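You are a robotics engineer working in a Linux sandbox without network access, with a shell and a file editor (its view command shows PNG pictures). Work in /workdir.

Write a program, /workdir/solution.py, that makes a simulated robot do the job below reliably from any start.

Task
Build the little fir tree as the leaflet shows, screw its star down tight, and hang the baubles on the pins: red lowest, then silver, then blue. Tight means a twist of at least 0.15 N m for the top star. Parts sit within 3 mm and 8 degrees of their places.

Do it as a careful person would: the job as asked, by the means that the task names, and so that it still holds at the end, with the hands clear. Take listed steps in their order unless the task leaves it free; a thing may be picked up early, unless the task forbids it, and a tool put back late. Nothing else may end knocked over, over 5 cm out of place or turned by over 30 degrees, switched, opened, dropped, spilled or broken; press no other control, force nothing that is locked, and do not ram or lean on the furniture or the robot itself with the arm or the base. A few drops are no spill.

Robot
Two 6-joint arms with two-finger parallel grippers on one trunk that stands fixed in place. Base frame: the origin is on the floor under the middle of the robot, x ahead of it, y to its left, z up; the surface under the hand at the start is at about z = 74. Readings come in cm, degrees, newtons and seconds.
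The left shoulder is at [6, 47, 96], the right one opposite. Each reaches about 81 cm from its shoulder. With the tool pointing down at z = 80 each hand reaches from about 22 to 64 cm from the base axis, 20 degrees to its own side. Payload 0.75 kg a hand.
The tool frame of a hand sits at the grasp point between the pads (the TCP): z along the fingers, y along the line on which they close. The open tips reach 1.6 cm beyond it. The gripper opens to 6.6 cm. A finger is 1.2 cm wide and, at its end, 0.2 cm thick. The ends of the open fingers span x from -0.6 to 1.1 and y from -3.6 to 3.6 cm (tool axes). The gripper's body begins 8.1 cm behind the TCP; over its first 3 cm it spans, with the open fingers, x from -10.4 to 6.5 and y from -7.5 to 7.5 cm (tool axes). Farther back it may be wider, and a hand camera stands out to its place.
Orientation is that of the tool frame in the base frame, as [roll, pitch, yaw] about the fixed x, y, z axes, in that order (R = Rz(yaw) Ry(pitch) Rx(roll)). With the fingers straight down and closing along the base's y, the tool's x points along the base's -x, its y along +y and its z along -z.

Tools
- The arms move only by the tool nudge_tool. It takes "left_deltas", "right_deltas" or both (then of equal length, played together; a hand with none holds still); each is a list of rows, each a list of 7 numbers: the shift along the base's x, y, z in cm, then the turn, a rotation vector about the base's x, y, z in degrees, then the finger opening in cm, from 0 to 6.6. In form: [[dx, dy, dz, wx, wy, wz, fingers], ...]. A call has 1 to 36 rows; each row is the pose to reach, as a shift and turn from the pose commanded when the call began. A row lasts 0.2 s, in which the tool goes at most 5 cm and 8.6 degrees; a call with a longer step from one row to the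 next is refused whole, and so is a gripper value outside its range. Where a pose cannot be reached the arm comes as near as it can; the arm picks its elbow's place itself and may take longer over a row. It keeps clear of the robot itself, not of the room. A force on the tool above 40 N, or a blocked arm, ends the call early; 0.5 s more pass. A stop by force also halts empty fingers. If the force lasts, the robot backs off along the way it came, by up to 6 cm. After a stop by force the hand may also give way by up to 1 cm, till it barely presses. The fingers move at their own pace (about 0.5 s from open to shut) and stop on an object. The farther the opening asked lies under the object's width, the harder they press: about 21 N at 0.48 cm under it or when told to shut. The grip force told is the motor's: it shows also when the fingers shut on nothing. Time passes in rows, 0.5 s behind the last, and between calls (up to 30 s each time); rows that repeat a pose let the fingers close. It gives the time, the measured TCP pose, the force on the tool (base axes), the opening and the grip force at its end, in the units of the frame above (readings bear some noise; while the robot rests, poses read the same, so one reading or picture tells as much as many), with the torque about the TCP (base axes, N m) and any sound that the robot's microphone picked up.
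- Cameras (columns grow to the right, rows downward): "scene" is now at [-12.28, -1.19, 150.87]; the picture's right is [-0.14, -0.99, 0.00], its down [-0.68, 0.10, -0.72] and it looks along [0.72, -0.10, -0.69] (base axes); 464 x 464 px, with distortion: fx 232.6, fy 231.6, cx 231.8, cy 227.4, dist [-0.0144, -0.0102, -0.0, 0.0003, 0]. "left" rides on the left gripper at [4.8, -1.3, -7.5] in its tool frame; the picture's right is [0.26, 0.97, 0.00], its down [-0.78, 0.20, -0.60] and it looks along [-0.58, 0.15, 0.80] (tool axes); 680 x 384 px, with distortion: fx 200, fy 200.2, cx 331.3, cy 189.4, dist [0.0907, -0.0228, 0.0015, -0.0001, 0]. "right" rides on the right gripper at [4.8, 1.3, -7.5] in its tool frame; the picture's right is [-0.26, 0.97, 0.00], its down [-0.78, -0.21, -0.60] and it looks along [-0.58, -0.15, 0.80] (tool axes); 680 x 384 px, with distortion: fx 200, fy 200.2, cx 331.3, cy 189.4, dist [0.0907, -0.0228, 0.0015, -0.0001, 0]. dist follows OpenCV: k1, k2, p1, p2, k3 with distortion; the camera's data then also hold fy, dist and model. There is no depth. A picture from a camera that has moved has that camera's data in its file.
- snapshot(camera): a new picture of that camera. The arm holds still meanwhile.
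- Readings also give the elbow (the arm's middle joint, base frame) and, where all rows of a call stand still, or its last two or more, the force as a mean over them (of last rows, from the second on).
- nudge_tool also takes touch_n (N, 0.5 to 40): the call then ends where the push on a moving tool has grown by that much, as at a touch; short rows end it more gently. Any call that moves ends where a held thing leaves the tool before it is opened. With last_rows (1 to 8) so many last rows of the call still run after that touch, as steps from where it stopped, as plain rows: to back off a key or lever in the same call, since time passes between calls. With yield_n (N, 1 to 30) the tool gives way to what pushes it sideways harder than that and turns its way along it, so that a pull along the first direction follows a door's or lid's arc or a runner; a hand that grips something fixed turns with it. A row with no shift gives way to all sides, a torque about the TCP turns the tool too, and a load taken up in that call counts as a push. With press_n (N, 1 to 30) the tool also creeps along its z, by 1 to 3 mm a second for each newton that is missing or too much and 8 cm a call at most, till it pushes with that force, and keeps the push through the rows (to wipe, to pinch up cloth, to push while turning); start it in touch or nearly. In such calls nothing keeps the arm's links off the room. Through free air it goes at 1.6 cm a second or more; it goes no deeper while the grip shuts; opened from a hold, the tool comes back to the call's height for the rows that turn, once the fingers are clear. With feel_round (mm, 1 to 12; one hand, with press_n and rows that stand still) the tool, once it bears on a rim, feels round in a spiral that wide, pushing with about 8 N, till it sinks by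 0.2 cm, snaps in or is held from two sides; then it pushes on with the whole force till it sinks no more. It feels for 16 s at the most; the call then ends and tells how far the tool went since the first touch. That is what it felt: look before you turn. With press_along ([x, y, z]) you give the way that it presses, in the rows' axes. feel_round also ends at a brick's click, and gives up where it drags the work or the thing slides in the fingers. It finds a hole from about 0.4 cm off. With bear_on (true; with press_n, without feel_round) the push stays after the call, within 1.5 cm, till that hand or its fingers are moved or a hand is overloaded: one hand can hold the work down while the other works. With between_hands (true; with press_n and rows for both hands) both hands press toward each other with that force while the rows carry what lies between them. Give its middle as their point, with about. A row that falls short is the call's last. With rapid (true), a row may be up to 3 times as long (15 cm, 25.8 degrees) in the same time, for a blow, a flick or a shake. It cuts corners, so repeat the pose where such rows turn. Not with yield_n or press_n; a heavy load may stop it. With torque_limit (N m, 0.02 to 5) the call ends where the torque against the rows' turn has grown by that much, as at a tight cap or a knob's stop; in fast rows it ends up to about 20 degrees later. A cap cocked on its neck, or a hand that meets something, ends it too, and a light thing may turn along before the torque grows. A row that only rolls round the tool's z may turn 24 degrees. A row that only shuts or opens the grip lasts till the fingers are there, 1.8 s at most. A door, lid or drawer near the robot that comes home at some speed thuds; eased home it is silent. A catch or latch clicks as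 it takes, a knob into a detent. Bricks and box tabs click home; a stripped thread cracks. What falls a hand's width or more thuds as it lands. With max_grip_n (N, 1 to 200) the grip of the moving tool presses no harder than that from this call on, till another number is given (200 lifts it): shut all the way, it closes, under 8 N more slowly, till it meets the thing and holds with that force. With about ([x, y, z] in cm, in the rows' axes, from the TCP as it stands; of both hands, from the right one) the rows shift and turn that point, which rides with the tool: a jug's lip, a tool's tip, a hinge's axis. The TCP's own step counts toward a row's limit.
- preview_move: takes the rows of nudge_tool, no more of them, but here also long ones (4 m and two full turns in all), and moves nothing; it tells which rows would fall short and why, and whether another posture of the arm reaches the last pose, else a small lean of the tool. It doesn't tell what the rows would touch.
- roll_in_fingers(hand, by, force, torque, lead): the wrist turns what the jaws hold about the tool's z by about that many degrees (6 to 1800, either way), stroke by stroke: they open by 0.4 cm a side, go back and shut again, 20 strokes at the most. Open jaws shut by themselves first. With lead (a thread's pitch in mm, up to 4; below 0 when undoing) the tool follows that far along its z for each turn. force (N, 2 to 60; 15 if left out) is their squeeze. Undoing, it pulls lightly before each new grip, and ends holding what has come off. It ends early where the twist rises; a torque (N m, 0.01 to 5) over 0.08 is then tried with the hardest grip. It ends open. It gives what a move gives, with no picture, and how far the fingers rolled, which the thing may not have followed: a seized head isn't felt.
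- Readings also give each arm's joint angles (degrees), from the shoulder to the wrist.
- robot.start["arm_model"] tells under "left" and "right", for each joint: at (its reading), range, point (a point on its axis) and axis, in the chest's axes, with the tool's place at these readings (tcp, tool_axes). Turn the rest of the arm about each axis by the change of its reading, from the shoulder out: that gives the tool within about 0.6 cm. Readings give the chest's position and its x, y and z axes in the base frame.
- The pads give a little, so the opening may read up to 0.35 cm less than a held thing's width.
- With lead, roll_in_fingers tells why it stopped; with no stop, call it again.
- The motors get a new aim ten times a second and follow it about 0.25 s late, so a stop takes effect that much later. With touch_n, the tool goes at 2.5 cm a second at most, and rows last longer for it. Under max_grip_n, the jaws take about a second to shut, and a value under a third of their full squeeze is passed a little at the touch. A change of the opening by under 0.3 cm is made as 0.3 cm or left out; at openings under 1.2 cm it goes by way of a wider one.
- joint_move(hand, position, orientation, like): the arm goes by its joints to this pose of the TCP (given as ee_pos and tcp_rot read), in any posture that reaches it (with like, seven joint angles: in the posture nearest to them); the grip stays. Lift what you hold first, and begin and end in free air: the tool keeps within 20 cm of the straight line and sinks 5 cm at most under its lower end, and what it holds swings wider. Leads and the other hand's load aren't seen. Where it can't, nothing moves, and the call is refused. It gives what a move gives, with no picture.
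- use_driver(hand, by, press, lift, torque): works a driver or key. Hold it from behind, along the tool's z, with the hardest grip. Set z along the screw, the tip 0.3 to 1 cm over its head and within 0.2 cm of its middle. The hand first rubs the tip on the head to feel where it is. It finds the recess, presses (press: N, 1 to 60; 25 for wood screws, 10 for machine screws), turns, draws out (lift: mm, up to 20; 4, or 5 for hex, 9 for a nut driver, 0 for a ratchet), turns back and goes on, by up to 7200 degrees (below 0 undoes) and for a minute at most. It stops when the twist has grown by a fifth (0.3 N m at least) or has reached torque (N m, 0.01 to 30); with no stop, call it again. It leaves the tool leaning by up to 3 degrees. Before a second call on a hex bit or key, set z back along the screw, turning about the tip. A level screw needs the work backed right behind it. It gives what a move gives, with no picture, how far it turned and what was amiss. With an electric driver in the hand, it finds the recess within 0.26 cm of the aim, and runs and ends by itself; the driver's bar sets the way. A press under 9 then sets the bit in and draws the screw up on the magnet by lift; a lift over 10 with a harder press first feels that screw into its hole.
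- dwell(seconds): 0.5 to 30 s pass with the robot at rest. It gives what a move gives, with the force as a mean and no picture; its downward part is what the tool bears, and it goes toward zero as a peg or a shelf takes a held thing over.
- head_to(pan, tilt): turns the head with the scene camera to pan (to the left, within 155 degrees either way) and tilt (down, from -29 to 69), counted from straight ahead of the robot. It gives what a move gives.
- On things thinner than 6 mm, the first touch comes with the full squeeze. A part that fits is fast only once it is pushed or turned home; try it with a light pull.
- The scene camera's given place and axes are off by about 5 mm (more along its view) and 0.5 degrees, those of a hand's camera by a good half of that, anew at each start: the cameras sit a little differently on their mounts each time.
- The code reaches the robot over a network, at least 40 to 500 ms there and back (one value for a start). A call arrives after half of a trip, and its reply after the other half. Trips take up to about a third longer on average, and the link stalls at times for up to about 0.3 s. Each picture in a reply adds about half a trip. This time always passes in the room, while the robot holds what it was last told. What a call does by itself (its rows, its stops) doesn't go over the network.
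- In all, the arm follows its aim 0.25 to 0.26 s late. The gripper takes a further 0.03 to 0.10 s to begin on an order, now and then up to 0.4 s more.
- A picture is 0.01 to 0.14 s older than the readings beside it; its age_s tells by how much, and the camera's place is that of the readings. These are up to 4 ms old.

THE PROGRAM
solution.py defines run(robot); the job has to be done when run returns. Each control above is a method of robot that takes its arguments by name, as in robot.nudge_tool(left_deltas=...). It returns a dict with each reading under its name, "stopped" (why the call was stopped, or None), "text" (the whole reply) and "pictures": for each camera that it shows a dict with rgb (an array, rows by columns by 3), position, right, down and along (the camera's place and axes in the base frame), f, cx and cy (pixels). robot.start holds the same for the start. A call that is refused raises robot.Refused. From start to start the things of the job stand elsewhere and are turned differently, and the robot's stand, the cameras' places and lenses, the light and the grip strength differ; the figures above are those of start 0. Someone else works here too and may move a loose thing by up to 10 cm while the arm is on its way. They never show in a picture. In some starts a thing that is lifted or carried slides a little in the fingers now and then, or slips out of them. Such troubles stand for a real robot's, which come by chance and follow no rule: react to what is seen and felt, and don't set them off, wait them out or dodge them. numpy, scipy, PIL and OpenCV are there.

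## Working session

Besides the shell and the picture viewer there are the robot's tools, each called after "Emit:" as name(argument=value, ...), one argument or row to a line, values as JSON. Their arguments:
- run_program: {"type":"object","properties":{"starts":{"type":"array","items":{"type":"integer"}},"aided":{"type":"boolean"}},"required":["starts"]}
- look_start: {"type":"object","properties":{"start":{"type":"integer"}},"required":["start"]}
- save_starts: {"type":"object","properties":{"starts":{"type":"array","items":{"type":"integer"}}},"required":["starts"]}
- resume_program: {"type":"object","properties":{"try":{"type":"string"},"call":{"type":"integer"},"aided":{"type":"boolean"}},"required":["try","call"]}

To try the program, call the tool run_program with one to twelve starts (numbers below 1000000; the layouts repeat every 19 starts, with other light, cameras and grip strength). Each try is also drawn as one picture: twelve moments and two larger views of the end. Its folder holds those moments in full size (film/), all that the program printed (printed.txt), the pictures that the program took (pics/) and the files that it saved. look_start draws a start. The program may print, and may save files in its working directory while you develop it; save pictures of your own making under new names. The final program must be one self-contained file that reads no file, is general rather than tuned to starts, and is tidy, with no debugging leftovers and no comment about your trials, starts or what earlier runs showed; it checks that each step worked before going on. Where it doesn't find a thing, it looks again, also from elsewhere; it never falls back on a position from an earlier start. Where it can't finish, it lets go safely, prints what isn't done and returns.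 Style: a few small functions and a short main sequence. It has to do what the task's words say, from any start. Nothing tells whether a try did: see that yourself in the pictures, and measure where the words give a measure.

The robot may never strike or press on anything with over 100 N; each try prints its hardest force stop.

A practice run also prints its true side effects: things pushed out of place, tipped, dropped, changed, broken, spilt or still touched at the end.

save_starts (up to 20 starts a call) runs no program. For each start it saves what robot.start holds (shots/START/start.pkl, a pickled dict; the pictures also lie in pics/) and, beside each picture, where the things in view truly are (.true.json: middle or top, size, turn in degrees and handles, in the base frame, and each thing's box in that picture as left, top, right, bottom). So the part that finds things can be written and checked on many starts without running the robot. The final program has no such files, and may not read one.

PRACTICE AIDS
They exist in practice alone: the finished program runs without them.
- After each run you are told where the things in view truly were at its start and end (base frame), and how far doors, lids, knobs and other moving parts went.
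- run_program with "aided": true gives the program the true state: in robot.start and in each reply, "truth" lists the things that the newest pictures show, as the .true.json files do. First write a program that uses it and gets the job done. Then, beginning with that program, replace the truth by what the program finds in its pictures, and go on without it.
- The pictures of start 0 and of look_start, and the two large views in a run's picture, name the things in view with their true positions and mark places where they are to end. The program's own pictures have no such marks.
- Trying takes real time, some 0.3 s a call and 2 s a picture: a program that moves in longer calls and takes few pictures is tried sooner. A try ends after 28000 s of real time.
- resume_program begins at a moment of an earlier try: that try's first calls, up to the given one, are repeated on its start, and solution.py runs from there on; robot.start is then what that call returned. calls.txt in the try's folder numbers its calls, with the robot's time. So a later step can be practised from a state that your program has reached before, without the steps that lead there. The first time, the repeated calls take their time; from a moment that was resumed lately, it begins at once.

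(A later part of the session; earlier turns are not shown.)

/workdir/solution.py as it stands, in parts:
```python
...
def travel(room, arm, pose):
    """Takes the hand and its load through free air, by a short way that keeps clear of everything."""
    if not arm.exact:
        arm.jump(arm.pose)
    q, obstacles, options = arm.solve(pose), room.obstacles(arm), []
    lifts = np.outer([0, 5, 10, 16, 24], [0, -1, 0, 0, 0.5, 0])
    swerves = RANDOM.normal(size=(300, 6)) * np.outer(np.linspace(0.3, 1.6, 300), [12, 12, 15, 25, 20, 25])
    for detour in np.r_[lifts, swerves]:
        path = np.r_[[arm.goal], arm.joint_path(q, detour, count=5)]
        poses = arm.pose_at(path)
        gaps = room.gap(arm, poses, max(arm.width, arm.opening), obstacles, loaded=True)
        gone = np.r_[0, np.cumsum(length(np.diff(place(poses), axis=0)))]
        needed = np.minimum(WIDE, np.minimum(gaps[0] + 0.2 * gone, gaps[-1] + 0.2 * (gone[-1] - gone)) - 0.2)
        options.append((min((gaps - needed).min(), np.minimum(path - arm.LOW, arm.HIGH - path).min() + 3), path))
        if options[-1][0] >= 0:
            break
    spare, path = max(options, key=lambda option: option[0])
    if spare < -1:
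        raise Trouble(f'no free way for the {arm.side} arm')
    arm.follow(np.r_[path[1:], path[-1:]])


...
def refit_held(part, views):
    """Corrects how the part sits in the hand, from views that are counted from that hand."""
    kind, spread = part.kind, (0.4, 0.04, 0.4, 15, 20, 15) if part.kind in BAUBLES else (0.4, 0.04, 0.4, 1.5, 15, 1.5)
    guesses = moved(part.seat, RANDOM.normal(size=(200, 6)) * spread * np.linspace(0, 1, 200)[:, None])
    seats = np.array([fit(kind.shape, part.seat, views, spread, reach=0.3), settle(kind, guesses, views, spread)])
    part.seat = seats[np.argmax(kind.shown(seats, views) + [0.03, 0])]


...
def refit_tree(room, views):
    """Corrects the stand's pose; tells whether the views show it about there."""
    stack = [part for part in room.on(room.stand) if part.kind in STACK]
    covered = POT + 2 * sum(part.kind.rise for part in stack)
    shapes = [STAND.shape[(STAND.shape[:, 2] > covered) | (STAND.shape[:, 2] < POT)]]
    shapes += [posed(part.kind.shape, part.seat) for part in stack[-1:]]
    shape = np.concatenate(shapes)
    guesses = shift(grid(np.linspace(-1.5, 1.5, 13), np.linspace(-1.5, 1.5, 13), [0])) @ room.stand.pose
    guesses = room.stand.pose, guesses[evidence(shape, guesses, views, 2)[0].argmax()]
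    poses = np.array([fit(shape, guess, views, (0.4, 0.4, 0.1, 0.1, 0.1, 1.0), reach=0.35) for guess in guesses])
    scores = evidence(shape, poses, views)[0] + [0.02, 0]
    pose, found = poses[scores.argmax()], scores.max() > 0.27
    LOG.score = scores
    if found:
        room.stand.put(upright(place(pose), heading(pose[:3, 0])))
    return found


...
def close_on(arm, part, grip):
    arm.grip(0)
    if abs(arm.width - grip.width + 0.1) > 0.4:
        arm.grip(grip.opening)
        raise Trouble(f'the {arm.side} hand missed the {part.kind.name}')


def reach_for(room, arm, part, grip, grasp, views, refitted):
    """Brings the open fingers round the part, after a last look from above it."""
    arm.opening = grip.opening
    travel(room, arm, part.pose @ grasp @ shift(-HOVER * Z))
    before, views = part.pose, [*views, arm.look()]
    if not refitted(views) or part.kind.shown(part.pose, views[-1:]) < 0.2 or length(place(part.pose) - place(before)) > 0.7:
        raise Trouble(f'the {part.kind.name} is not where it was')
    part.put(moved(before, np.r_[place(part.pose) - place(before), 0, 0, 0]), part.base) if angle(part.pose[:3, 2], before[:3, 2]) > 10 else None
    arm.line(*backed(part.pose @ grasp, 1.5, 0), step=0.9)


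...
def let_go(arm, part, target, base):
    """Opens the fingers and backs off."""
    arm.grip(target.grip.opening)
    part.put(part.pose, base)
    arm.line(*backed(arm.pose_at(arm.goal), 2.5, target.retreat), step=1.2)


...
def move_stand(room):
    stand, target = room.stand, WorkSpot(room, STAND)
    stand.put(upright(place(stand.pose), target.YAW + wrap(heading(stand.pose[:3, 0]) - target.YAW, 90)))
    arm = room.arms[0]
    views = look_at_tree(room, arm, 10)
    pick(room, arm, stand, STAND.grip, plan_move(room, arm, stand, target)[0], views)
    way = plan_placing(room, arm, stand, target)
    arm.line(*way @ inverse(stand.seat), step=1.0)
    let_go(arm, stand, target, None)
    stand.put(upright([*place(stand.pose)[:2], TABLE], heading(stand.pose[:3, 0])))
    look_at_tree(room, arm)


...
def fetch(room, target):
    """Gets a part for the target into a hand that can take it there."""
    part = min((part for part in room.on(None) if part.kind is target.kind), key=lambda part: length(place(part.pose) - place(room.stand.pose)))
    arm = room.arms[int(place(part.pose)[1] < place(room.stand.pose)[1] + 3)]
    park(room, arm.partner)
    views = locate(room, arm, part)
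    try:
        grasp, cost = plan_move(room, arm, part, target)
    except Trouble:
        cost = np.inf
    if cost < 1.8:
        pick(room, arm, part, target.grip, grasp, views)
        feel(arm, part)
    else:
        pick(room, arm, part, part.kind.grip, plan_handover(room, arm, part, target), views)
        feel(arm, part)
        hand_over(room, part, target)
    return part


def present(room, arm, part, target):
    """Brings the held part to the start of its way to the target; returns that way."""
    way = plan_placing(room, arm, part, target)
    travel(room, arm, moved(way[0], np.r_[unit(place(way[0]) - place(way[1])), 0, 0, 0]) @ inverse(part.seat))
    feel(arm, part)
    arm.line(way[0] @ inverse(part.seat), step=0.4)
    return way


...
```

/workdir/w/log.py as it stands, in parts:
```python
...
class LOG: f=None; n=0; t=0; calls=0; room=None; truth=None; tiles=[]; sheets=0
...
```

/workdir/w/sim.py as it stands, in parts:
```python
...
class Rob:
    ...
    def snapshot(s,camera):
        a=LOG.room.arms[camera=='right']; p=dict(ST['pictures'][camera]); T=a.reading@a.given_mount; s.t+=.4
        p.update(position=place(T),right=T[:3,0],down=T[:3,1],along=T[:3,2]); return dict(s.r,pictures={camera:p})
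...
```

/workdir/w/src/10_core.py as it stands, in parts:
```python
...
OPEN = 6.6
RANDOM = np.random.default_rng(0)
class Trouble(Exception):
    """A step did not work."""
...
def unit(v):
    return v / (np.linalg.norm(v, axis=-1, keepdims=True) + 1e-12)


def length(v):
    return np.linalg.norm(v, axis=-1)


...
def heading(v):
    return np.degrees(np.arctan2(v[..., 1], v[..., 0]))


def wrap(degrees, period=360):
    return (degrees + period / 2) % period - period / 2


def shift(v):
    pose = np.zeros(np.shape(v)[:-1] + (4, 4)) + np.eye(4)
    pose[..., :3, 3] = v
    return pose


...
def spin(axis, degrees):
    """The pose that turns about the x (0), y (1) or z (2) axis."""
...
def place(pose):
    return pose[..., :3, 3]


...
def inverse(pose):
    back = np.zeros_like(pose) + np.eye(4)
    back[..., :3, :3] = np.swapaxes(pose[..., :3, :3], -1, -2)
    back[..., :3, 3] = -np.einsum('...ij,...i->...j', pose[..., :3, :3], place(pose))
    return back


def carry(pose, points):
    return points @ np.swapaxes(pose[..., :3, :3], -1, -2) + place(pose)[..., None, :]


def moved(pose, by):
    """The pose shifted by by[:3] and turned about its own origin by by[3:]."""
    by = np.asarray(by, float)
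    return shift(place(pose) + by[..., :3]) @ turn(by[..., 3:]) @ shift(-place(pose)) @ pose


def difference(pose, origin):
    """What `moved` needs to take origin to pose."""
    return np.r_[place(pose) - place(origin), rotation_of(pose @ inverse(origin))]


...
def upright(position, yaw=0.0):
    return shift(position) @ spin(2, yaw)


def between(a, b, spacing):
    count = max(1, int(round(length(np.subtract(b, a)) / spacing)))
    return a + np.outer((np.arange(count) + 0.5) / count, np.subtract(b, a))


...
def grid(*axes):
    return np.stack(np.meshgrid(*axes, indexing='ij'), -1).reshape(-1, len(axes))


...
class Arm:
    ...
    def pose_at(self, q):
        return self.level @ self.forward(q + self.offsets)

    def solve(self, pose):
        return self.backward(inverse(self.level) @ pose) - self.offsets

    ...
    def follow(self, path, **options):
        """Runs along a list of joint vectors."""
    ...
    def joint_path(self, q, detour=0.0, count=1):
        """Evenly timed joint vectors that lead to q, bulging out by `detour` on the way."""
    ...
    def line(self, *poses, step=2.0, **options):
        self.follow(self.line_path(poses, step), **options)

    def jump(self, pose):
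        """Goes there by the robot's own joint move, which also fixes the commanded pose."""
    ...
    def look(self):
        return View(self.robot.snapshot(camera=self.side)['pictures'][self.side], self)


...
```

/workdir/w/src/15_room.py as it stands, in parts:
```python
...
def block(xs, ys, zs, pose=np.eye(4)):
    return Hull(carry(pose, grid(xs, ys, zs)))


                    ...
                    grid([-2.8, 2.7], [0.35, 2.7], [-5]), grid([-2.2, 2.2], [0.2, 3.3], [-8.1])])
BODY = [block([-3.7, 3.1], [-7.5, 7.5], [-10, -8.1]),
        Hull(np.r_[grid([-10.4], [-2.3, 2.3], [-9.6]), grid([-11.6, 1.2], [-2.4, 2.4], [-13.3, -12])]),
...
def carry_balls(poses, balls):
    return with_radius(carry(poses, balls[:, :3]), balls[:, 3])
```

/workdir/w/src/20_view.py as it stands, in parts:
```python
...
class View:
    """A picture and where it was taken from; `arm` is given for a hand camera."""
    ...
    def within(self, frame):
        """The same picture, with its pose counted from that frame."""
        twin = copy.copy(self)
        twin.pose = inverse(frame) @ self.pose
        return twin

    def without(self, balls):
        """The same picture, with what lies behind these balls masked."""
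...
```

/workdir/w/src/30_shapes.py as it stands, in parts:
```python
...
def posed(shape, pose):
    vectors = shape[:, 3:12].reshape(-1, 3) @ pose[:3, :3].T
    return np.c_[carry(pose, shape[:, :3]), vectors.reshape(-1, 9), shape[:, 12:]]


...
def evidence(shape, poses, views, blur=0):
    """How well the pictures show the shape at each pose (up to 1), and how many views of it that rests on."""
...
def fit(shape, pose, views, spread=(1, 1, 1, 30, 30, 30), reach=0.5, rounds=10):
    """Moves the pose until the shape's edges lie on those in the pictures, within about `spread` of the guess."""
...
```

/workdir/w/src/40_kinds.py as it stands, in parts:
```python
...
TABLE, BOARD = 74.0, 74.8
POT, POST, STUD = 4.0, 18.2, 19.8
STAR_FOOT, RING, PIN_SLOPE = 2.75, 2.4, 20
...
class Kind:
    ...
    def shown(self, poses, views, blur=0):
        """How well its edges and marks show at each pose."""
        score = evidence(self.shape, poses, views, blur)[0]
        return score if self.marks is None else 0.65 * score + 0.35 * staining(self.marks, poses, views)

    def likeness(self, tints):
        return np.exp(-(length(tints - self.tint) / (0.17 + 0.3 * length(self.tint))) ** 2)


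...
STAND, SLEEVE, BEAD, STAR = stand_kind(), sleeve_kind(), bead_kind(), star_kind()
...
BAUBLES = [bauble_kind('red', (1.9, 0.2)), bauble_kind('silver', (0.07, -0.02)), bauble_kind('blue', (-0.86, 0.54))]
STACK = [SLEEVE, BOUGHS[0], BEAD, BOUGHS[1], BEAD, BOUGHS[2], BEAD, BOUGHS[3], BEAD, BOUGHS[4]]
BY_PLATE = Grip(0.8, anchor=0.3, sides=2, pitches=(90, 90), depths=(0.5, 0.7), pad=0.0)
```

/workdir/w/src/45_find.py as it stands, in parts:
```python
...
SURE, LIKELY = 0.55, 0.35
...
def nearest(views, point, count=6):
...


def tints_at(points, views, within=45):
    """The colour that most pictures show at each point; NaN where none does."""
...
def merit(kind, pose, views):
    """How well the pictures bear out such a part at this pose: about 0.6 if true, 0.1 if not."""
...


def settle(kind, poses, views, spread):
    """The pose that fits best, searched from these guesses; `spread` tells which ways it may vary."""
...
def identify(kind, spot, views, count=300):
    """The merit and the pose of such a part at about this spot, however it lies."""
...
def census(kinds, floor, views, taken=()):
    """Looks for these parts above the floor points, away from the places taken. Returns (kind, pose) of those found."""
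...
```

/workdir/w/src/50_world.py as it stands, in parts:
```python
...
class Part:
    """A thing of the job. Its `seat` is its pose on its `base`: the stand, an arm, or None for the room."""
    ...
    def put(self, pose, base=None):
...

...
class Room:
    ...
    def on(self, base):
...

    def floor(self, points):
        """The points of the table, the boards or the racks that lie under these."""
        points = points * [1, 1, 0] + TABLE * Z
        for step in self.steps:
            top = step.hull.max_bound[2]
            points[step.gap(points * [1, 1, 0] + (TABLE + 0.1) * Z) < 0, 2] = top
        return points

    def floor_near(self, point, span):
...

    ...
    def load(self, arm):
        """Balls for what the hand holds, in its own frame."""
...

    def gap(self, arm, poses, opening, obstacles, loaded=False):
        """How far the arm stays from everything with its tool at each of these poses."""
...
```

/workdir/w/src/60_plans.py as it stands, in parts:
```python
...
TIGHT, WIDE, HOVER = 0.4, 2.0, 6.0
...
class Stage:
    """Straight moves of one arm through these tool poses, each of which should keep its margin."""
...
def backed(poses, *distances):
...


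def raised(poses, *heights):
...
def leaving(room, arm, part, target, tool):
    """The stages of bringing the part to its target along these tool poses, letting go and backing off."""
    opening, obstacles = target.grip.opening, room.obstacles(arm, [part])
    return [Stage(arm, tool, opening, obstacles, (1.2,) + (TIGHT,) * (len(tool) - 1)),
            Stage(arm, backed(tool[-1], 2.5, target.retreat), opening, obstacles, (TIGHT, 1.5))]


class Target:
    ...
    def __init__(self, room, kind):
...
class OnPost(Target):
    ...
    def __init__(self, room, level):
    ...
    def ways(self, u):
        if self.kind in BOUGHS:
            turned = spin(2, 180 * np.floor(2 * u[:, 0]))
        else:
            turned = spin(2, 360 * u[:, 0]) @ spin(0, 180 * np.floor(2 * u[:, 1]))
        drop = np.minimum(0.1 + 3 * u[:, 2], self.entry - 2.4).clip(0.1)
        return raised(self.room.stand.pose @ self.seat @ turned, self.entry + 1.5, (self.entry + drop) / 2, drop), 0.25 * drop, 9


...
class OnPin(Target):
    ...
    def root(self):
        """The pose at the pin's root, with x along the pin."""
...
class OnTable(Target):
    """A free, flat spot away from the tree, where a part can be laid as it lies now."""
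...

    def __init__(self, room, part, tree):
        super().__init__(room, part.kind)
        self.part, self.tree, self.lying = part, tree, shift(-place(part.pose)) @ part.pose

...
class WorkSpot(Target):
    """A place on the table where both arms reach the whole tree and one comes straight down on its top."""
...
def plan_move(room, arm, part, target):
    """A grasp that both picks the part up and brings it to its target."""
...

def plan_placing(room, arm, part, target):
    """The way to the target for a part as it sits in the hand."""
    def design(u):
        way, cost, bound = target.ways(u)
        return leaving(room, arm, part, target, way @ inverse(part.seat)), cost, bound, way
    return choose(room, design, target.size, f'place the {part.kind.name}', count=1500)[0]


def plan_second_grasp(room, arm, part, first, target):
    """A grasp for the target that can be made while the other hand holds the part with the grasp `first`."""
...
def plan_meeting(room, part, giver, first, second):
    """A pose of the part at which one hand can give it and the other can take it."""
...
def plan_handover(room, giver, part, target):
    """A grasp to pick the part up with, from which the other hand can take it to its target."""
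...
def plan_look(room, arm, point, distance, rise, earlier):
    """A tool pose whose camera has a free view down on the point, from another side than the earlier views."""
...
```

```bash
cd /workdir && cat w/e2.py w/t2.py w/dev.py; ls runs | tail -20; ls runs/017_start1; tail -40 runs/017_start1/log.txt | cut -c1-170
```

```text
import pickle,time
warnings.simplefilter('ignore')
np.set_printoptions(precision=2, suppress=True, linewidth=200)
S=[(57,-33,88,-40,110),(55,-26,88,-85,120),(25,-21,88,-45,120),(36,-20,89,-30,115),(37,-42,88,-35,120),(25,-49,94,5,70),(30,-22,91,35,90),(54,-23,89,70,95),(57,-26,88,100,110),(59,-25,90,130,120),(41,-20,90,145,70),(57,-46,88,105,100),(46,-49,90,95,85),(28,-39,87,90,120)]
def run(robot):
    log=[]; truth={}; moves=[]
    def note(r):
        t=r.get('truth')
        if isinstance(t,dict): t=t.get('things',[])
        for x in t or []: truth[(x['name'],tuple(x['centre']))]=x
    note(robot.start)
    arms=[Arm(robot,'left'),Arm(robot,'right')]
    def park(a): return shift([30,30*a.sign,106])@pointing(-20*a.sign,85)
    for a in arms: a.jump(park(a))
    def snap(a,tag):
        r=robot.snapshot(camera=a.side); note(r); p=r['pictures'][a.side]
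        log.append(dict(arm=a.side,tag=tag,pic=p,width=a.width,goal=a.goal,joints=a.joints,other=arms[a is arms[0]].joints,ow=arms[a is arms[0]].width))
        return View(p,a)
    r=robot.snapshot(camera='scene'); note(r); scene=r['pictures']['scene']
    st=[t for t in truth.values() if t['name']=='tree stand'][0]['centre']
    balls=np.array([[st[0],st[1],z,1.0] for z in np.arange(78,94.1,1.5)]+[[st[0]+x,st[1]+y,76,2] for x,y,_ in circle(4,0,10)]+[[62+(z-74)*.35,st[1]+y,z,0] for z in range(74,102,3) for y in range(-28,22,3)])
    def clear(a,P): return np.minimum(hand_gap(P,6.6,balls),carry(P,np.concatenate(hand_corners(6.6)))[...,2].min(-1)-79)
    def go(a,T):
        best=None
        for d in (0,5,10,16,24,32):
            path=a.joint_path(a.solve(T),np.array([0,-d,0,0,d*.5,0])); c=clear(a,a.pose_at(path)).min()
            if a.slack(a.pose_at(path)).min()<-3: continue
            if best is None or c>best[0]+.05: best=(c,path)
            if c>2.5: break
        why=a.follow(np.r_[best[1],best[1][-1:]])
        moves.append((a.side,a.goal,a.joints,best[1][-1]-best[1][-2:][0]))
        if why: print('stopped',why)
    views=[]
    for a in arms:
        for s in S:
            T=shift([s[0],-s[1]*a.sign,s[2]])@pointing(-s[3]*a.sign,s[4])
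            for k in range(8):
                if clear(a,T)>2.5: break
                T=shift([-.5,1.5*a.sign,.3])@T
            go(a,T); views.append(snap(a,'survey'))
        top=np.array([st[0],st[1],90.])
        for h,p,roll,back in ((15,60,0,10),(45,45,-25,12),(80,65,0,9),(-10,75,30,9),(35,70,35,8)):
            for k in range(30):
                T=shift(top)@pointing(-h*a.sign,p-33)@shift([0,0,-back-9-k*.3])@spin(2,roll*a.sign)@inverse(shift([4.8,0,-7.5])@spin(1,-33))
                T=shift([0,k*.3*a.sign,0])@T
                if a.slack(T)>2 and clear(a,T)>2.5:
                    go(a,T); views.append(snap(a,'post')); break
        go(a,park(a))
    for a in arms:
        g=np.array([cv2.cvtColor(v.rgb,cv2.COLOR_RGB2GRAY) for v in views if v.arm is a])
        m=cv2.dilate((np.percentile(g,70,axis=0)<75).astype(np.uint8),np.ones((9,9)))==0
        for v in views:
            if v.arm is a: v.clear=m
    p=calibrate(arms,views)
    print(len(p),'med %.3f'%np.median(abs(miss(views,p))))
    rng=np.random.default_rng(1)
    for t in sorted(truth.values(),key=lambda t:(t['centre'][1]>0,t['centre'][0])):
        if t['name']=='tree stand': continue
        c=np.array(t['centre']); a=arms[0] if 'bough' in t['name'] else arms[1]
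        if c[1]<-56: continue
        for dh in ((-45,45) if 'bough' not in t['name'] else (0,)):
            for k in range(60):
                T=shift(c+[0,0,6+k*.05])@pointing(a.bearing(c)+dh+rng.normal()*k,80+rng.normal()*k*.4)@shift([1.5,0,0])
                if a.slack(T)>3 and clear(a,T)>0.5 and hand_gap(T,6.6,balls)>2: 
                    go(a,T); snap(a,t['name']); break
        if not 'bough' in t['name']: continue
    for a in arms: go(a,park(a))
    pickle.dump(dict(log=log,truth=list(truth.values()),moves=moves,scene=scene,cal=[(a.offsets,a.mount) for a in arms],pairs=p),open('data.pkl','wb'))
exec(open('/workdir/w/dev.py').read())
RG=pickle.load(open('w/rigid.pkl','rb'))
for s in map(int,sys.argv[1:]):
    D,arms,views=load(s); views=[v for v in views if v.tag in('survey','post')]; t0=time.time()
    room=Room(arms[0].robot); room.arms=arms; map_furniture(room,views); lf=room.solids[-1].hull.min_bound; Lv=arms[0].level
    TR=[(t['name'],carry(Lv@RG[s],np.array([t['centre']]))[0],t['tilt'],t['yaw']) for t in D['truth']]
    fl=room.floor_near(0*X,999)
    F=census([STAND],fl,views)+census(BOUGHS,fl[fl[:,1]>0],views)+census([STAR]+BAUBLES*2+[BEAD]*4+[SLEEVE],fl[fl[:,1]<15],views)
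    o=[]
    for k,T,e in F:
        c=place(T)+(T[:3,2] if 'bauble' in k.name else 0); t=min(TR,key=lambda t:length((t[1]-c)[:2])); d=length((t[1]-c)[:2]); a=angle(T[:3,2],Z); 
        ok=d<.5 and k.name.split()[0] in t[0].split() and (abs(a-t[2])<8 or k in(BEAD,SLEEVE) and abs(180-a-t[2])<8)
        o.append(f'{k.name[:3]}{e*100:.0f}'+('' if ok or k is STAR else f'[{t[0][:9]} {d:.1f} {t[2]}/{a:.0f}]'))
        if k is STAND: o.append('yaw%.1f'%wrap(heading((inverse(Lv@RG[s])@T)[:3,0])-t[3],90))
    print(s,len(F),f'{time.time()-t0:.0f}s',place(Lv@RG[s]@shift([45,0,74]))[2].round(2),lf[:2],room.front,*o,flush=True); pickle.dump(dict(F=[(k.name,T) for k,T,e in F],lf=lf,level=Lv,front=room.front,steps=room.steps,solids=room.solids),open(f'w/found{s}.pkl','wb'))
import pickle,time,glob,sys,os
for f in sorted(glob.glob('/workdir/w/src/*.py')): exec(compile(open(f).read(),f,'exec'))
np.set_printoptions(precision=2, suppress=True, linewidth=200)
warnings.simplefilter('ignore')
class Fake: pass
def load(s,name='data.pkl'):
    f=sorted(glob.glob(f'/workdir/runs/*_start{s}/{name}'))[-1]; D=pickle.load(open(f,'rb'))
    rb=Fake(); rb.start=D.get('start') or pickle.load(open(f'/workdir/shots/{s}/start.pkl','rb'))
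    arms=[Arm(rb,'left'),Arm(rb,'right')]
    arms[0].partner,arms[1].partner=arms[::-1]
    for a,(o,m) in zip(arms,D['cal']): a.offsets,a.mount=o,m
    views=[]
    for e in D['log']:
        a=arms[e['arm']=='right']; a.width=e['width']; a.partner.joints,a.partner.width=e['other'],e['ow']; v=View(e['pic'],a); v.tag=e['tag']; v.e=e; views.append(v)
    return D,arms,views
def sheet(ims,cols,out='/workdir/w/a.png'):
    h=max(i.shape[0] for i in ims); w=max(i.shape[1] for i in ims); W=np.zeros((h*((len(ims)+cols-1)//cols),w*cols,3),np.uint8)
    for k,i in enumerate(ims): W[h*(k//cols):h*(k//cols)+i.shape[0],w*(k%cols):w*(k%cols)+i.shape[1]]=i
    cv2.imwrite(out,W[...,::-1])
def virtual(v,centre,half,n=240,up=Z):
    "picture re-aimed at centre, upright, spanning +-half cm; returns image and projector"
    z=unit(centre-v.eye); x=unit(np.cross(z,up)); y=np.cross(z,x); d=length(centre-v.eye)
    g=(np.arange(n)+.5)/n*2*half-half; P=centre+g[None,:,None]*x+g[:,None,None]*y
    uv=v.project(P).astype(np.float32); im=cv2.remap(v.rgb,uv[...,0],uv[...,1],cv2.INTER_CUBIC)
    def pr(p):
        q=p-v.eye; s=d/(q@z); return (np.stack([q@x*s,q@y*s],-1)+half)/(2*half)*n-.5
    return im,pr
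def dots(im,uv,c=(255,0,255),r=1):
    for u in np.reshape(uv,(-1,2)): 
        if np.all(abs(u)<5000): cv2.circle(im,(int(round(u[0]*8)),int(round(u[1]*8))),int(r*8),c,-1,cv2.LINE_AA,3)

def show(shape,pose,v,half=3,n=264,label=None):
    im,pr=virtual(v,place(pose),half,n); p,_,_,w=outline(shape,pose,v.eye); dots(im,pr(p[w>0]),r=.9)
    if label: cv2.putText(im,label,(2,12),0,.42,(255,255,0))
    return im
def near(views,c,n=4,far=40):
    return sorted([v for v in views if v.sees(c) and length(v.eye-c)<far],key=lambda v:length(v.eye-c))[:n]
014_start12
014_start13
014_start14
014_start15
014_start16
014_start17
014_start18
014_start5
014_start9
015_start15
016_start0
016_start1
016_start12
016_start6
017_start0
017_start1
017_start12
017_start3
017_start6
017_start7
calls.txt
film
film.png
log.txt
pics
printed.txt
solution.py
states.pkl
tiles.npz
176 390s tree False [0.2  0.18] [36.26  7.63 74.08] -39.5 [0. 0. 0. 0.]
176 390s refit bead True 0.57 [36.28  7.57 85.5 ] [ 0.02 -0.06  0.12 -0.42  0.66 -0.  ]
176 390s seat [ 0.05 -0.03  0.12 -0.74  0.25 -0.  ]
176 390s MARK done4
181 402s refit medium bough True 0.69 [37.7  34.83 76.05] [ 0.01 -0.02  0.04  0.29  0.41 -0.13]
181 402s refit shortest bough True 0.69 [32.21 35.01 76.04] [ 0.02  0.01  0.02 -0.45 -0.53  0.14]
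181 402s plan medium bough left cost 0.41 pitch 89
183 405s refit medium bough True 0.71 [37.69 34.83 76.05] [-0.01  0.   -0.   -0.07 -0.02  0.01]
185 409s closed medium bough 2.91 [ 0.17  0.02 -0.01]
187 410s held medium bough 1 0.49 [ 0.07  0.01 -0.02  0.06 -0.26  0.01]
187 410s MARK held5
191 418s held medium bough 2 0.60 [-0.07 -0.03  0.08 -0.23 -0.33  0.08]
191 418s tree True [0.27 0.25] [36.36  7.8  74.08] -39.4 [0.1  0.17 0.   0.05]
193 424s held medium bough 1 0.50 [-0.04  0.   -0.    0.06  0.22  0.04]
204 448s tree False [0.23 0.21] [36.36  7.8  74.08] -39.4 [0. 0. 0. 0.]
204 448s refit medium bough True 0.58 [36.4   7.8  86.61] [ 0.04  0.01 -0.18  0.08 -0.04  0.21]
204 448s seat [ 0.03  0.03 -0.18  0.09  0.02  0.21]
204 448s MARK done5
209 459s refit bead True 0.69 [ 43.42 -39.35  75.85] [ 0.05 -0.01  0.12 -0.96 -0.52 -0.  ]
209 459s plan bead right cost 0.60 pitch 63
211 463s refit bead True 0.74 [ 43.42 -39.35  75.84] [-0.   -0.01 -0.01  0.2   0.05  0.  ]
213 467s closed bead 2.38 [ 0.15 -0.07  0.08]
215 468s held bead 1 0.18 [-0.38 -0.01 -0.53 -2.43 49.44  0.76]
215 468s MARK held6
219 476s held bead 2 0.31 [ 0.68 -0.02  0.07  2.2  11.66 -2.62]
219 476s tree False [0.27 0.25] [36.36  7.8  74.08] -39.4 [0. 0. 0. 0.]
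219 476s Traceback (most recent call last):
  File "solution.py", line 1561, in run
    try: f(Spy(robot))
         ~^^^^^^^^^^^^
  File "solution.py", line 1612, in run
    tg=OnPost(room,lv); part=fetch(room,tg); mark(f'held{lv}'); thread(room,part,tg); mark(f'done{lv}')
                                                                ~~~~~~^^^^^^^^^^^^^^
  File "solution.py", line 1477, in thread
    look_at_tree(room, arm)
    ~~~~~~~~~~~~^^^^^^^^^^^
  File "solution.py", line 1395, in look_at_tree
    raise Trouble('the stand is not where it was')
<run_path>.Trouble: the stand is not where it was
```

View /workdir/start0/pics/000_scene.png

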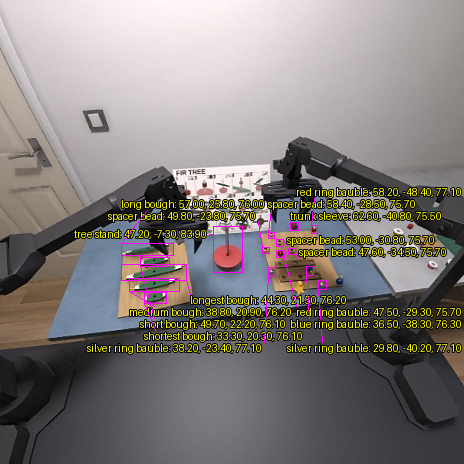

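```bash
cd /workdir && python - <<'EOF'
import re
def sub(f,a,b):
    s=open(f).read(); assert s.count(a)==1,(f,a,s.count(a)); open(f,'w').write(s.replace(a,b))
sub('w/src/15_room.py',"BODY = [block([-3.7, 3.1], [-7.5, 7.5], [-10, -8.1]),","BODY = [block([-3.7, 3.1], [-7.5, 7.5], [-10, -7.2]),")
sub('w/src/60_plans.py','''    return [Stage(arm, tool, opening, obstacles, (1.2,) + (TIGHT,) * (len(tool) - 1)),
            Stage(arm, backed(tool[-1], 2.5, target.retreat), opening, obstacles, (TIGHT, 1.5))]''',
'''    return [Stage(arm, tool, target.grip.width, obstacles, (1.2,) + (TIGHT,) * (len(tool) - 1)),
            Stage(arm, backed(tool[-1], 0, 2.5, target.retreat), opening, obstacles, (TIGHT, TIGHT, 1.5))]''')
sub('w/src/60_plans.py',"self.entry - 2.4).clip(0.1)","self.entry - 2.8).clip(0.1)")
sub('w/src/40_kinds.py',"BY_PLATE =","KIT = [*STACK, STAR, *BAUBLES, *BAUBLES]\nBY_PLATE =")
EOF
cat > w/src/70_moves.py <<'EOF'


# ------------------------------------------------------------------ moving

def travel(room, arm, pose):
    """Takes the hand and its load through free air, by a short way that keeps clear of everything."""
    if not arm.exact:
        arm.jump(arm.pose)
    q, obstacles, options = arm.solve(pose), room.obstacles(arm), []
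    lifts = np.outer([0, 5, 10, 16, 24], [0, -1, 0, 0, 0.5, 0])
    swerves = RANDOM.normal(size=(300, 6)) * np.outer(np.linspace(0.3, 1.6, 300), [12, 12, 15, 25, 20, 25])
    for detour in np.r_[lifts, swerves]:
        path = np.r_[[arm.goal], arm.joint_path(q, detour, count=5)]
        poses = arm.pose_at(path)
        gaps = room.gap(arm, poses, max(arm.width, arm.opening), obstacles, loaded=True)
        gone = np.r_[0, np.cumsum(length(np.diff(place(poses), axis=0)))]
        needed = np.minimum(WIDE, np.minimum(gaps[0] + 0.2 * gone, gaps[-1] + 0.2 * (gone[-1] - gone)) - 0.2)
        options.append((min((gaps - needed).min(), np.minimum(path - arm.LOW, arm.HIGH - path).min() + 3), path))
        if options[-1][0] >= 0:
            break
    spare, path = max(options, key=lambda option: option[0])
    if spare < -1:
        raise Trouble(f'no free way for the {arm.side} arm')
    arm.follow(np.r_[path[1:], path[-1:]])


def park(room, *arms):
    for arm in arms:
        if length(place(arm.pose) - place(arm.rest)) > 2:
            travel(room, arm, arm.rest)


@contextlib.contextmanager
def way_back(arm, pose):
    """Takes the hand straight back to this pose if there is trouble."""
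    try:
        yield
    except Trouble:
        arm.line(pose, step=0.8)
        raise


# ----------------------------------------------------------------- looking

def glances(room, arm, point, count=2, distance=13.0, rise=55.0):
    """New views of the point from different sides. They also tell how the hand's load sits."""
    views, held = [], []
    for _ in range(count):
        travel(room, arm, plan_look(room, arm, point, distance, rise, views))
        view = arm.look()
        views.append(view.without(carry_balls(arm.pose, room.load(arm))))
        held.append(view.within(arm.pose))
    for part in room.on(arm):
        refit_held(part, held)
    return views


def refit(part, views):
    """Corrects the pose of a loose part; tells whether the views show it about there."""
    pose = fit(part.kind.shape, part.pose, views, (0.5, 0.5, 0.5, 20, 20, 20), reach=0.4)
    score = merit(part.kind, pose, views)
    if score < SURE:
        score, pose = max((score + 0.05, pose), identify(part.kind, place(part.pose), views), key=lambda guess: guess[0])
    if score > LIKELY:
        part.put(pose, part.base)
    return score > LIKELY


def refit_held(part, views):
    """Corrects how the part sits in the hand, from views that are counted from that hand."""
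    kind, spread = part.kind, (0.6, 0.04, 0.6, 15, 20, 15) if part.kind in BAUBLES else (0.6, 0.04, 0.6, 1.5, 15, 1.5)
    guesses = moved(part.seat, RANDOM.normal(size=(1500, 6)) * spread * np.linspace(0, 1.3, 1500)[:, None])
    seats = np.array([fit(kind.shape, part.seat, views, spread, reach=0.3), settle(kind, guesses, views, spread)])
    part.seat = seats[np.argmax(kind.shown(seats, views) + [0.03, 0])]


def tree_shape(room):
    """The edges of the bare post and of the topmost thing below it."""
    stack = [part for part in room.on(room.stand) if part.kind in STACK]
    covered = POT + 2 * sum(part.kind.rise for part in stack)
    below = posed(stack[-1].kind.shape, stack[-1].seat) if stack else STAND.blob
    return np.r_[STAND.shape[STAND.shape[:, 2] > covered], below]


def refit_tree(room, views):
    """Corrects the stand's pose; tells whether the views show it about there."""
    shape = tree_shape(room)
    guesses = shift(grid(np.linspace(-1.5, 1.5, 13), np.linspace(-1.5, 1.5, 13), [0])) @ room.stand.pose
    guesses = room.stand.pose, guesses[evidence(shape, guesses, views, 2)[0].argmax()]
    poses = np.array([fit(shape, guess, views, (0.4, 0.4, 0.1, 0.1, 0.1, 1.0), reach=0.35) for guess in guesses])
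    scores = evidence(shape[length(shape[:, :2]) < 1.7], poses, views)[0] + [0.02, 0]
    pose, found = poses[scores.argmax()], scores.max() > 0.22
    LOG.score = scores
    if found:
        room.stand.put(upright(place(pose), heading(pose[:3, 0])))
    return found


def spot_pot(room):
    """Where the head's camera sees the stand's pot."""
    view = View(room.robot.snapshot(camera='scene')['pictures']['scene'])
    xs = np.arange(18, 70, 0.4)
    points = grid(xs, np.arange(-36, 36, 0.4), [TABLE + POT - 1])
    red = np.nan_to_num(STAND.likeness(tints_at(points, [view], within=200))).reshape(len(xs), -1)
    radii = length(grid(*[0.4 * np.arange(-22, 23)] * 2)).reshape(45, 45)
    score = cv2.filter2D(red, -1, (radii < 6) - 0.5 * ((radii > 7) & (radii < 9)), borderType=cv2.BORDER_CONSTANT)
    return points[score.argmax()] * [1, 1, 0] + TABLE * Z


def find_tree(room, arm):
    """Finds the stand and its turn wherever it now is."""
    park(room, *room.arms)
    room.stand.put(upright(spot_pot(room), heading(room.stand.pose[:3, 0])))
    views = glances(room, arm, place(room.stand.pose) + 12 * Z, 3, 17.0, 40.0)
    for _ in range(2):
        found = refit_tree(room, views)
        turns = room.stand.pose @ spin(2, np.arange(-45, 45, 1.5))
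        room.stand.put(turns[evidence(tree_shape(room), turns, views)[0].argmax()])
    if not found:
        raise Trouble('the stand is not to be seen')
    return views


def look_at_tree(room, arm, height=POST - 1.5):
    """Measures the tree's place with the arm that is to work on it; returns the views."""
    views = glances(room, arm, place(room.stand.pose) + height * Z, rise=35.0)
    return views if refit_tree(room, views) else find_tree(room, arm)


def add_found(room, floor, views):
    """Looks in the views for all parts that are not known."""
    missing = list(KIT)
    for part in room.parts[1:]:
        missing.remove(part.kind)
    room.parts += [Part(*found) for found in census(missing, floor, views, [place(part.pose) for part in room.parts])]


def nearer_arm(room, point):
    return room.arms[int(point[1] < place(room.stand.pose)[1] + 3)]


def inspect(room, part):
    """Looks closely at a loose part and its neighbours, and searches round it if it is gone. Returns the arm and its views."""
    point = place(part.pose)
    arm = nearer_arm(room, point)
    park(room, arm.partner)
    views = glances(room, arm, point, distance=13.0 + 0.4 * part.kind.reach)
    if not refit(part, views):
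        room.parts.remove(part)
        add_found(room, room.floor_near(point, 16), views + glances(room, arm, point, 4, 22.0, 65.0))
        raise Trouble(f'the {part.kind.name} is not where it was')
    for other in room.on(None):
        if other is not part and length(place(other.pose) - point) < 6:
            refit(other, views)
    return arm, views


# ---------------------------------------------------------------- handling

def close_on(arm, part, grip):
    arm.grip(0)
    if abs(arm.width - grip.width + 0.1) > 0.4:
        arm.grip(grip.opening)
        raise Trouble(f'the {arm.side} hand missed the {part.kind.name}')


def take(room, arm, part, grip, grasp, views):
    """Closes the fingers on the part, after a last look from just before it."""
    hover, arm.opening = part.pose @ grasp @ shift(-HOVER * Z), grip.opening
    travel(room, arm, hover)
    views = [*views, arm.look()]
    pose = fit(part.kind.shape, part.pose, views, (0.3, 0.3, 0.3, 1.5, 1.5, 1.5), reach=0.3)
    if part.kind.shown(pose, views[-1:]) < 0.17:
        raise Trouble(f'the {part.kind.name} is not where it was')
    with way_back(arm, hover):
        arm.line(*backed(pose @ grasp, 1.5, 0), step=0.9)
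        close_on(arm, part, grip)
    part.base, part.seat = arm, inverse(grasp)


def feel(arm, part):
    """Looks how the part sits in the hand; tells whether that is as before."""
    before = part.seat
    refit_held(part, [arm.look().within(arm.pose)])
    change = difference(part.seat, before)
    return length(change[:3]) < 0.3 and length(change[3:]) < 6


def pick(room, arm, part, grip, grasp, views):
    take(room, arm, part, grip, grasp, views)
    arm.line(shift(5 * Z) @ arm.pose_at(arm.goal), step=1.2)
    feel(arm, part)


def present(room, part, target):
    """Brings the held part to the start of its way to the target; returns that way."""
    arm = part.base
    for _ in range(3):
        way = plan_placing(room, arm, part, target)
        travel(room, arm, shift(unit(place(way[0]) - place(way[1]))) @ way[0] @ inverse(part.seat))
        if feel(arm, part):
            break
    arm.line(way[0] @ inverse(part.seat), step=0.4)
    return way


def let_go(part, target, base):
    """Opens the fingers and backs off."""
    arm = part.base
    arm.grip(target.grip.opening)
    part.put(part.pose, base)
    arm.line(*backed(arm.pose_at(arm.goal), 2.5, target.retreat), step=1.2)


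def lay_down(room, part):
    target = OnTable(room, part)
    part.base.line(present(room, part, target)[-1] @ inverse(part.seat), step=1.0)
    let_go(part, target, None)


def put_aside(room, part):
    arm, views = inspect(room, part)
    pick(room, arm, part, part.kind.grip, plan_move(room, arm, part, OnTable(room, part))[0], views)
    lay_down(room, part)


def hand_over(room, part, target):
    giver, taker = part.base, part.base.partner
    park(room, taker)
    second = plan_second_grasp(room, taker, part, inverse(part.seat), target)
    travel(room, giver, plan_meeting(room, part, giver, inverse(part.seat), second) @ inverse(part.seat))
    views = glances(room, taker, place(part.pose), rise=20.0)
    refit_held(part, [view.within(giver.pose) for view in [giver.look(), *views]])
    take(room, taker, part, target.grip, plan_second_grasp(room, taker, part, inverse(part.seat), target), views)
    giver.grip(part.kind.grip.opening)
    giver.line(*backed(giver.pose_at(giver.goal), 2, HOVER), step=1.2)
    refit_held(part, [arm.look().within(taker.pose) for arm in (taker, giver)])
    park(room, giver)


def cost_of(plan, *arguments):
    """The result and the cost of a plan; the cost is infinite if there is none."""
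    try:
        return plan(*arguments)
    except Trouble:
        return None, np.inf


def pick_for(room, part, target):
    """Picks a loose part up, if possible with a grasp that suits its target; tells whether there was room."""
    arm, views = inspect(room, part)
    grasp, cost = cost_of(plan_move, room, arm, part, target)
    grip = target.grip
    if cost > 1.8:
        with contextlib.suppress(Trouble):
            grasp, grip = plan_handover(room, arm, part, target), part.kind.grip
    if grasp is not None:
        pick(room, arm, part, grip, grasp, views)
    return grasp is not None


def fetch(room, target):
    """Gets a part for the target into a hand that can take it there."""
    part = next((part for arm in room.arms for part in room.on(arm)), None)
    if not part:
        parts = [part for part in room.nearest(place(room.stand.pose)) if part.kind is target.kind]
        if not parts:
            add_found(room, room.floor_near(0 * X, 99), sweep(room))
            raise Trouble(f'no {target.kind.name} was in sight')
        part = next((part for part in parts if pick_for(room, part, target)), None)
        if not part:
            put_aside(room, room.nearest(place(parts[0].pose))[RANDOM.integers(1, 3)])
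            raise Trouble(f'there was no room to pick the {target.kind.name} up')
    if abs(part.base.width - target.grip.width) > 0.6 or cost_of(plan_way, room, part.base, part, target)[1] > 1.8:
        hand_over(room, part, target)
    park(room, part.base.partner)
    return part
EOF
cat > w/src/80_job.py <<'EOF'


# ----------------------------------------------------------------- the job

def move_stand(room):
    """Sets the stand where both arms reach the whole tree."""
    stand, target, arm = room.stand, WorkSpot(room, STAND), room.arms[0]
    views = look_at_tree(room, arm, 10)
    stand.put(upright(place(stand.pose), target.YAW + wrap(heading(stand.pose[:3, 0]) - target.YAW, 90)))
    take(room, arm, stand, STAND.grip, plan_move(room, arm, stand, target)[0], views)
    try:
        arm.line(shift(2.5 * Z) @ arm.pose_at(arm.goal), step=1.2)
        arm.line(*plan_placing(room, arm, stand, target) @ inverse(stand.seat), step=1.0)
    finally:
        let_go(stand, target, None)
        stand.put(upright([*place(stand.pose)[:2], TABLE], heading(stand.pose[:3, 0])))
    look_at_tree(room, arm)


def sink(part, pose, enough):
    """Lowers the part towards this pose, wiggling it where it catches; tells whether it got below the height `enough`."""
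    arm, phase = part.base, np.linspace(0, 4 * np.pi, 17)
    swing = np.c_[np.cos(phase), np.sin(phase), np.zeros((17, 3)), 20 * np.sin(1.5 * phase)]
    arm.line(pose @ inverse(part.seat), step=0.4)
    for size in (0.1, 0.18, 0.26, 0.34):
        if part.pose[2, 3] > enough:
            arm.line(*moved(pose, size * swing) @ inverse(part.seat), pose @ inverse(part.seat))
    return part.pose[2, 3] < enough


def height_on_post(room, part, target, views):
    """Finds the part on the post; returns how far above its seat it is, or None if it isn't there."""
    seat = room.stand.pose @ target.seat
    poses = raised(seat, *np.arange(0, target.entry, 0.15))
    pose = poses[np.argmax(part.kind.shown(poses, views, 1) + 0.05 * (np.arange(len(poses)) == 0))]
    pose = fit(part.kind.shape, pose, views, (0.2, 0.2, 0.3, 3, 3, 5), reach=0.3)
    part.put(pose, room.stand)
    return pose[2, 3] - seat[2, 3] if part.kind.shown(pose, views) > 0.25 else None


def thread(room, target):
    """Slides the next part down the post and checks its seat."""
    part = fetch(room, target)
    arm = part.base
    look_at_tree(room, arm)
    way = present(room, part, target)
    grasp, top, lowest = inverse(part.seat), way[0, 2, 3] - 1.5, way[0, 2, 3] - 1.5 - target.entry
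    shoulder = top - (STUD - POST) - 1.2
    stops = top - 1.2, *np.linspace(shoulder, min(shoulder, way[-1, 2, 3]), 1 + int(max(shoulder - way[-1, 2, 3] + 2.4, 0) / 2.5))
    with way_back(arm, way[0] @ grasp):
        for stop in stops:
            if not sink(part, shift((stop - way[-1, 2, 3]) * Z) @ way[-1], max(stop + 0.6, lowest + 0.25)):
                break
        if part.pose[2, 3] > top - 0.6:
            raise Trouble(f'the {part.kind.name} does not go onto the post')
    tool = arm.pose
    arm.line(tool)
    let_go(part, target, room.stand)
    views = glances(room, arm, place(room.stand.pose @ target.seat), rise=35.0)
    height = height_on_post(room, part, target, views)
    if height is None:
        part.put(shift(room.floor(place(part.pose)[None])[0]))
        raise Trouble(f'the {part.kind.name} is not on the post')
    if height > 0.3:
        take(room, arm, part, target.grip, inverse(part.pose) @ shift((part.pose[2, 3] - (tool @ inverse(grasp))[2, 3]) * Z) @ tool, views)
        arm.line(way[0] @ grasp, step=0.8)
        raise Trouble(f'the {part.kind.name} stuck on the post')
    part.seat = upright(place(target.seat), heading(part.seat[:3, 0]))


def hang(room, target):
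    """Hangs a bauble on its pin and checks that it stays."""
    part = fetch(room, target)
    arm, bough = part.base, target.bough
    views = glances(room, arm, place(target.root), rise=40.0)
    if not refit_bough(target, views):
        look_at_tree(room, arm)
        raise Trouble('the pin is not where it was')
    way = present(room, part, target)
    with way_back(arm, way[0] @ inverse(part.seat)):
        arm.line(*way[1:] @ inverse(part.seat), step=0.4)
    let_go(part, target, room.stand)
    if not hangs(room, part, target, glances(room, arm, place(target.root) - 1.5 * Z, rise=30.0)):
        part.put(shift(room.floor(place(part.pose)[None])[0]))
        raise Trouble(f'the {part.kind.name} does not hang on its pin')


def refit_bough(target, views):
    """Corrects the pose of the bough from views of its pin; tells whether they show it."""
    bough = target.bough
    shape = bough.kind.shape[length(carry(bough.pose, bough.kind.shape[:, :3]) - place(target.root)) < 5]
    guesses = bough.pose @ spin(2, np.arange(-8, 8.1, 1))
    pose = fit(shape, guesses[evidence(shape, guesses, views, 1)[0].argmax()], views, (0.3, 0.3, 0.3, 1, 1, 3), reach=0.3)
    LOG.score = evidence(shape, pose, views)[0]
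    if evidence(shape, pose, views)[0] < 0.25:
        return False
    bough.put(pose, bough.base)
    return True


def hangs(room, part, target, views):
    spots = carry(target.root, between(0 * X, 1.6 * X, 0.2)) - (RING + 0.5) * Z
    poses = upright(spots[:, None], heading(target.root[:3, 0]) + np.arange(-60, 61, 15)).reshape(-1, 4, 4)
    pose = fit(part.kind.shape, poses[part.kind.shown(poses, views, 1).argmax()], views, (0.3, 0.3, 0.3, 8, 8, 20), reach=0.3)
    part.put(pose, room.stand)
    LOG.score = merit(part.kind, pose, views)
    return merit(part.kind, pose, views) > 0.25


def recover(room):
    """Notes what has slipped out of the fingers."""
    for arm in room.arms:
        for part in room.on(arm):
            arm.grip(0)
            if arm.width < 0.3:
                part.put(shift(room.floor(place(part.pose)[None])[0]))
                arm.grip(OPEN)


def attempt(room, step, *arguments, tries=6):
    """Does a step of the job, again if need be; tells whether it worked."""
    for _ in range(tries):
        try:
            step(room, *arguments)
            return True
        except (Trouble, room.robot.Refused) as trouble:
            print(trouble)
            recover(room)
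    return False
EOF
python - <<'EOF'
def sub(f,a,b):
    s=open(f).read(); assert s.count(a)==1,(f,a,s.count(a)); open(f,'w').write(s.replace(a,b))
sub('/workdir/w/src/60_plans.py','''def plan_placing(room, arm, part, target):
    """The way to the target for a part as it sits in the hand."""''','''def plan_way(room, arm, part, target):
    """The way to the target for a part as it sits in the hand, and its cost."""''')
sub('/workdir/w/src/60_plans.py',"f'place the {part.kind.name}', count=1500)[0]","f'place the {part.kind.name}', count=1500)")
sub('/workdir/w/src/70_moves.py',"way = plan_placing(room, arm, part, target)","way = plan_way(room, arm, part, target)[0]")
sub('/workdir/w/src/80_job.py',"plan_placing(room, arm, stand, target)","plan_way(room, arm, stand, target)[0]")
sub('/workdir/w/src/60_plans.py','''    def __init__(self, room, part, tree):
        super().__init__(room, part.kind)
        self.part, self.tree, self.lying = part, tree, shift(-place(part.pose)) @ part.pose''','''    def __init__(self, room, part):
        super().__init__(room, part.kind)
        self.part, self.tree, self.lying = part, place(room.stand.pose), shift(-place(part.pose)) @ part.pose''')
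sub('/workdir/w/src/50_world.py','''    def floor(self, points):''','''    def nearest(self, point):
        """The loose parts, the nearest to the point first."""
        return sorted(self.on(None), key=lambda part: length(place(part.pose) - point))

    def floor(self, points):''')
EOF
```

```text
(no output)
```

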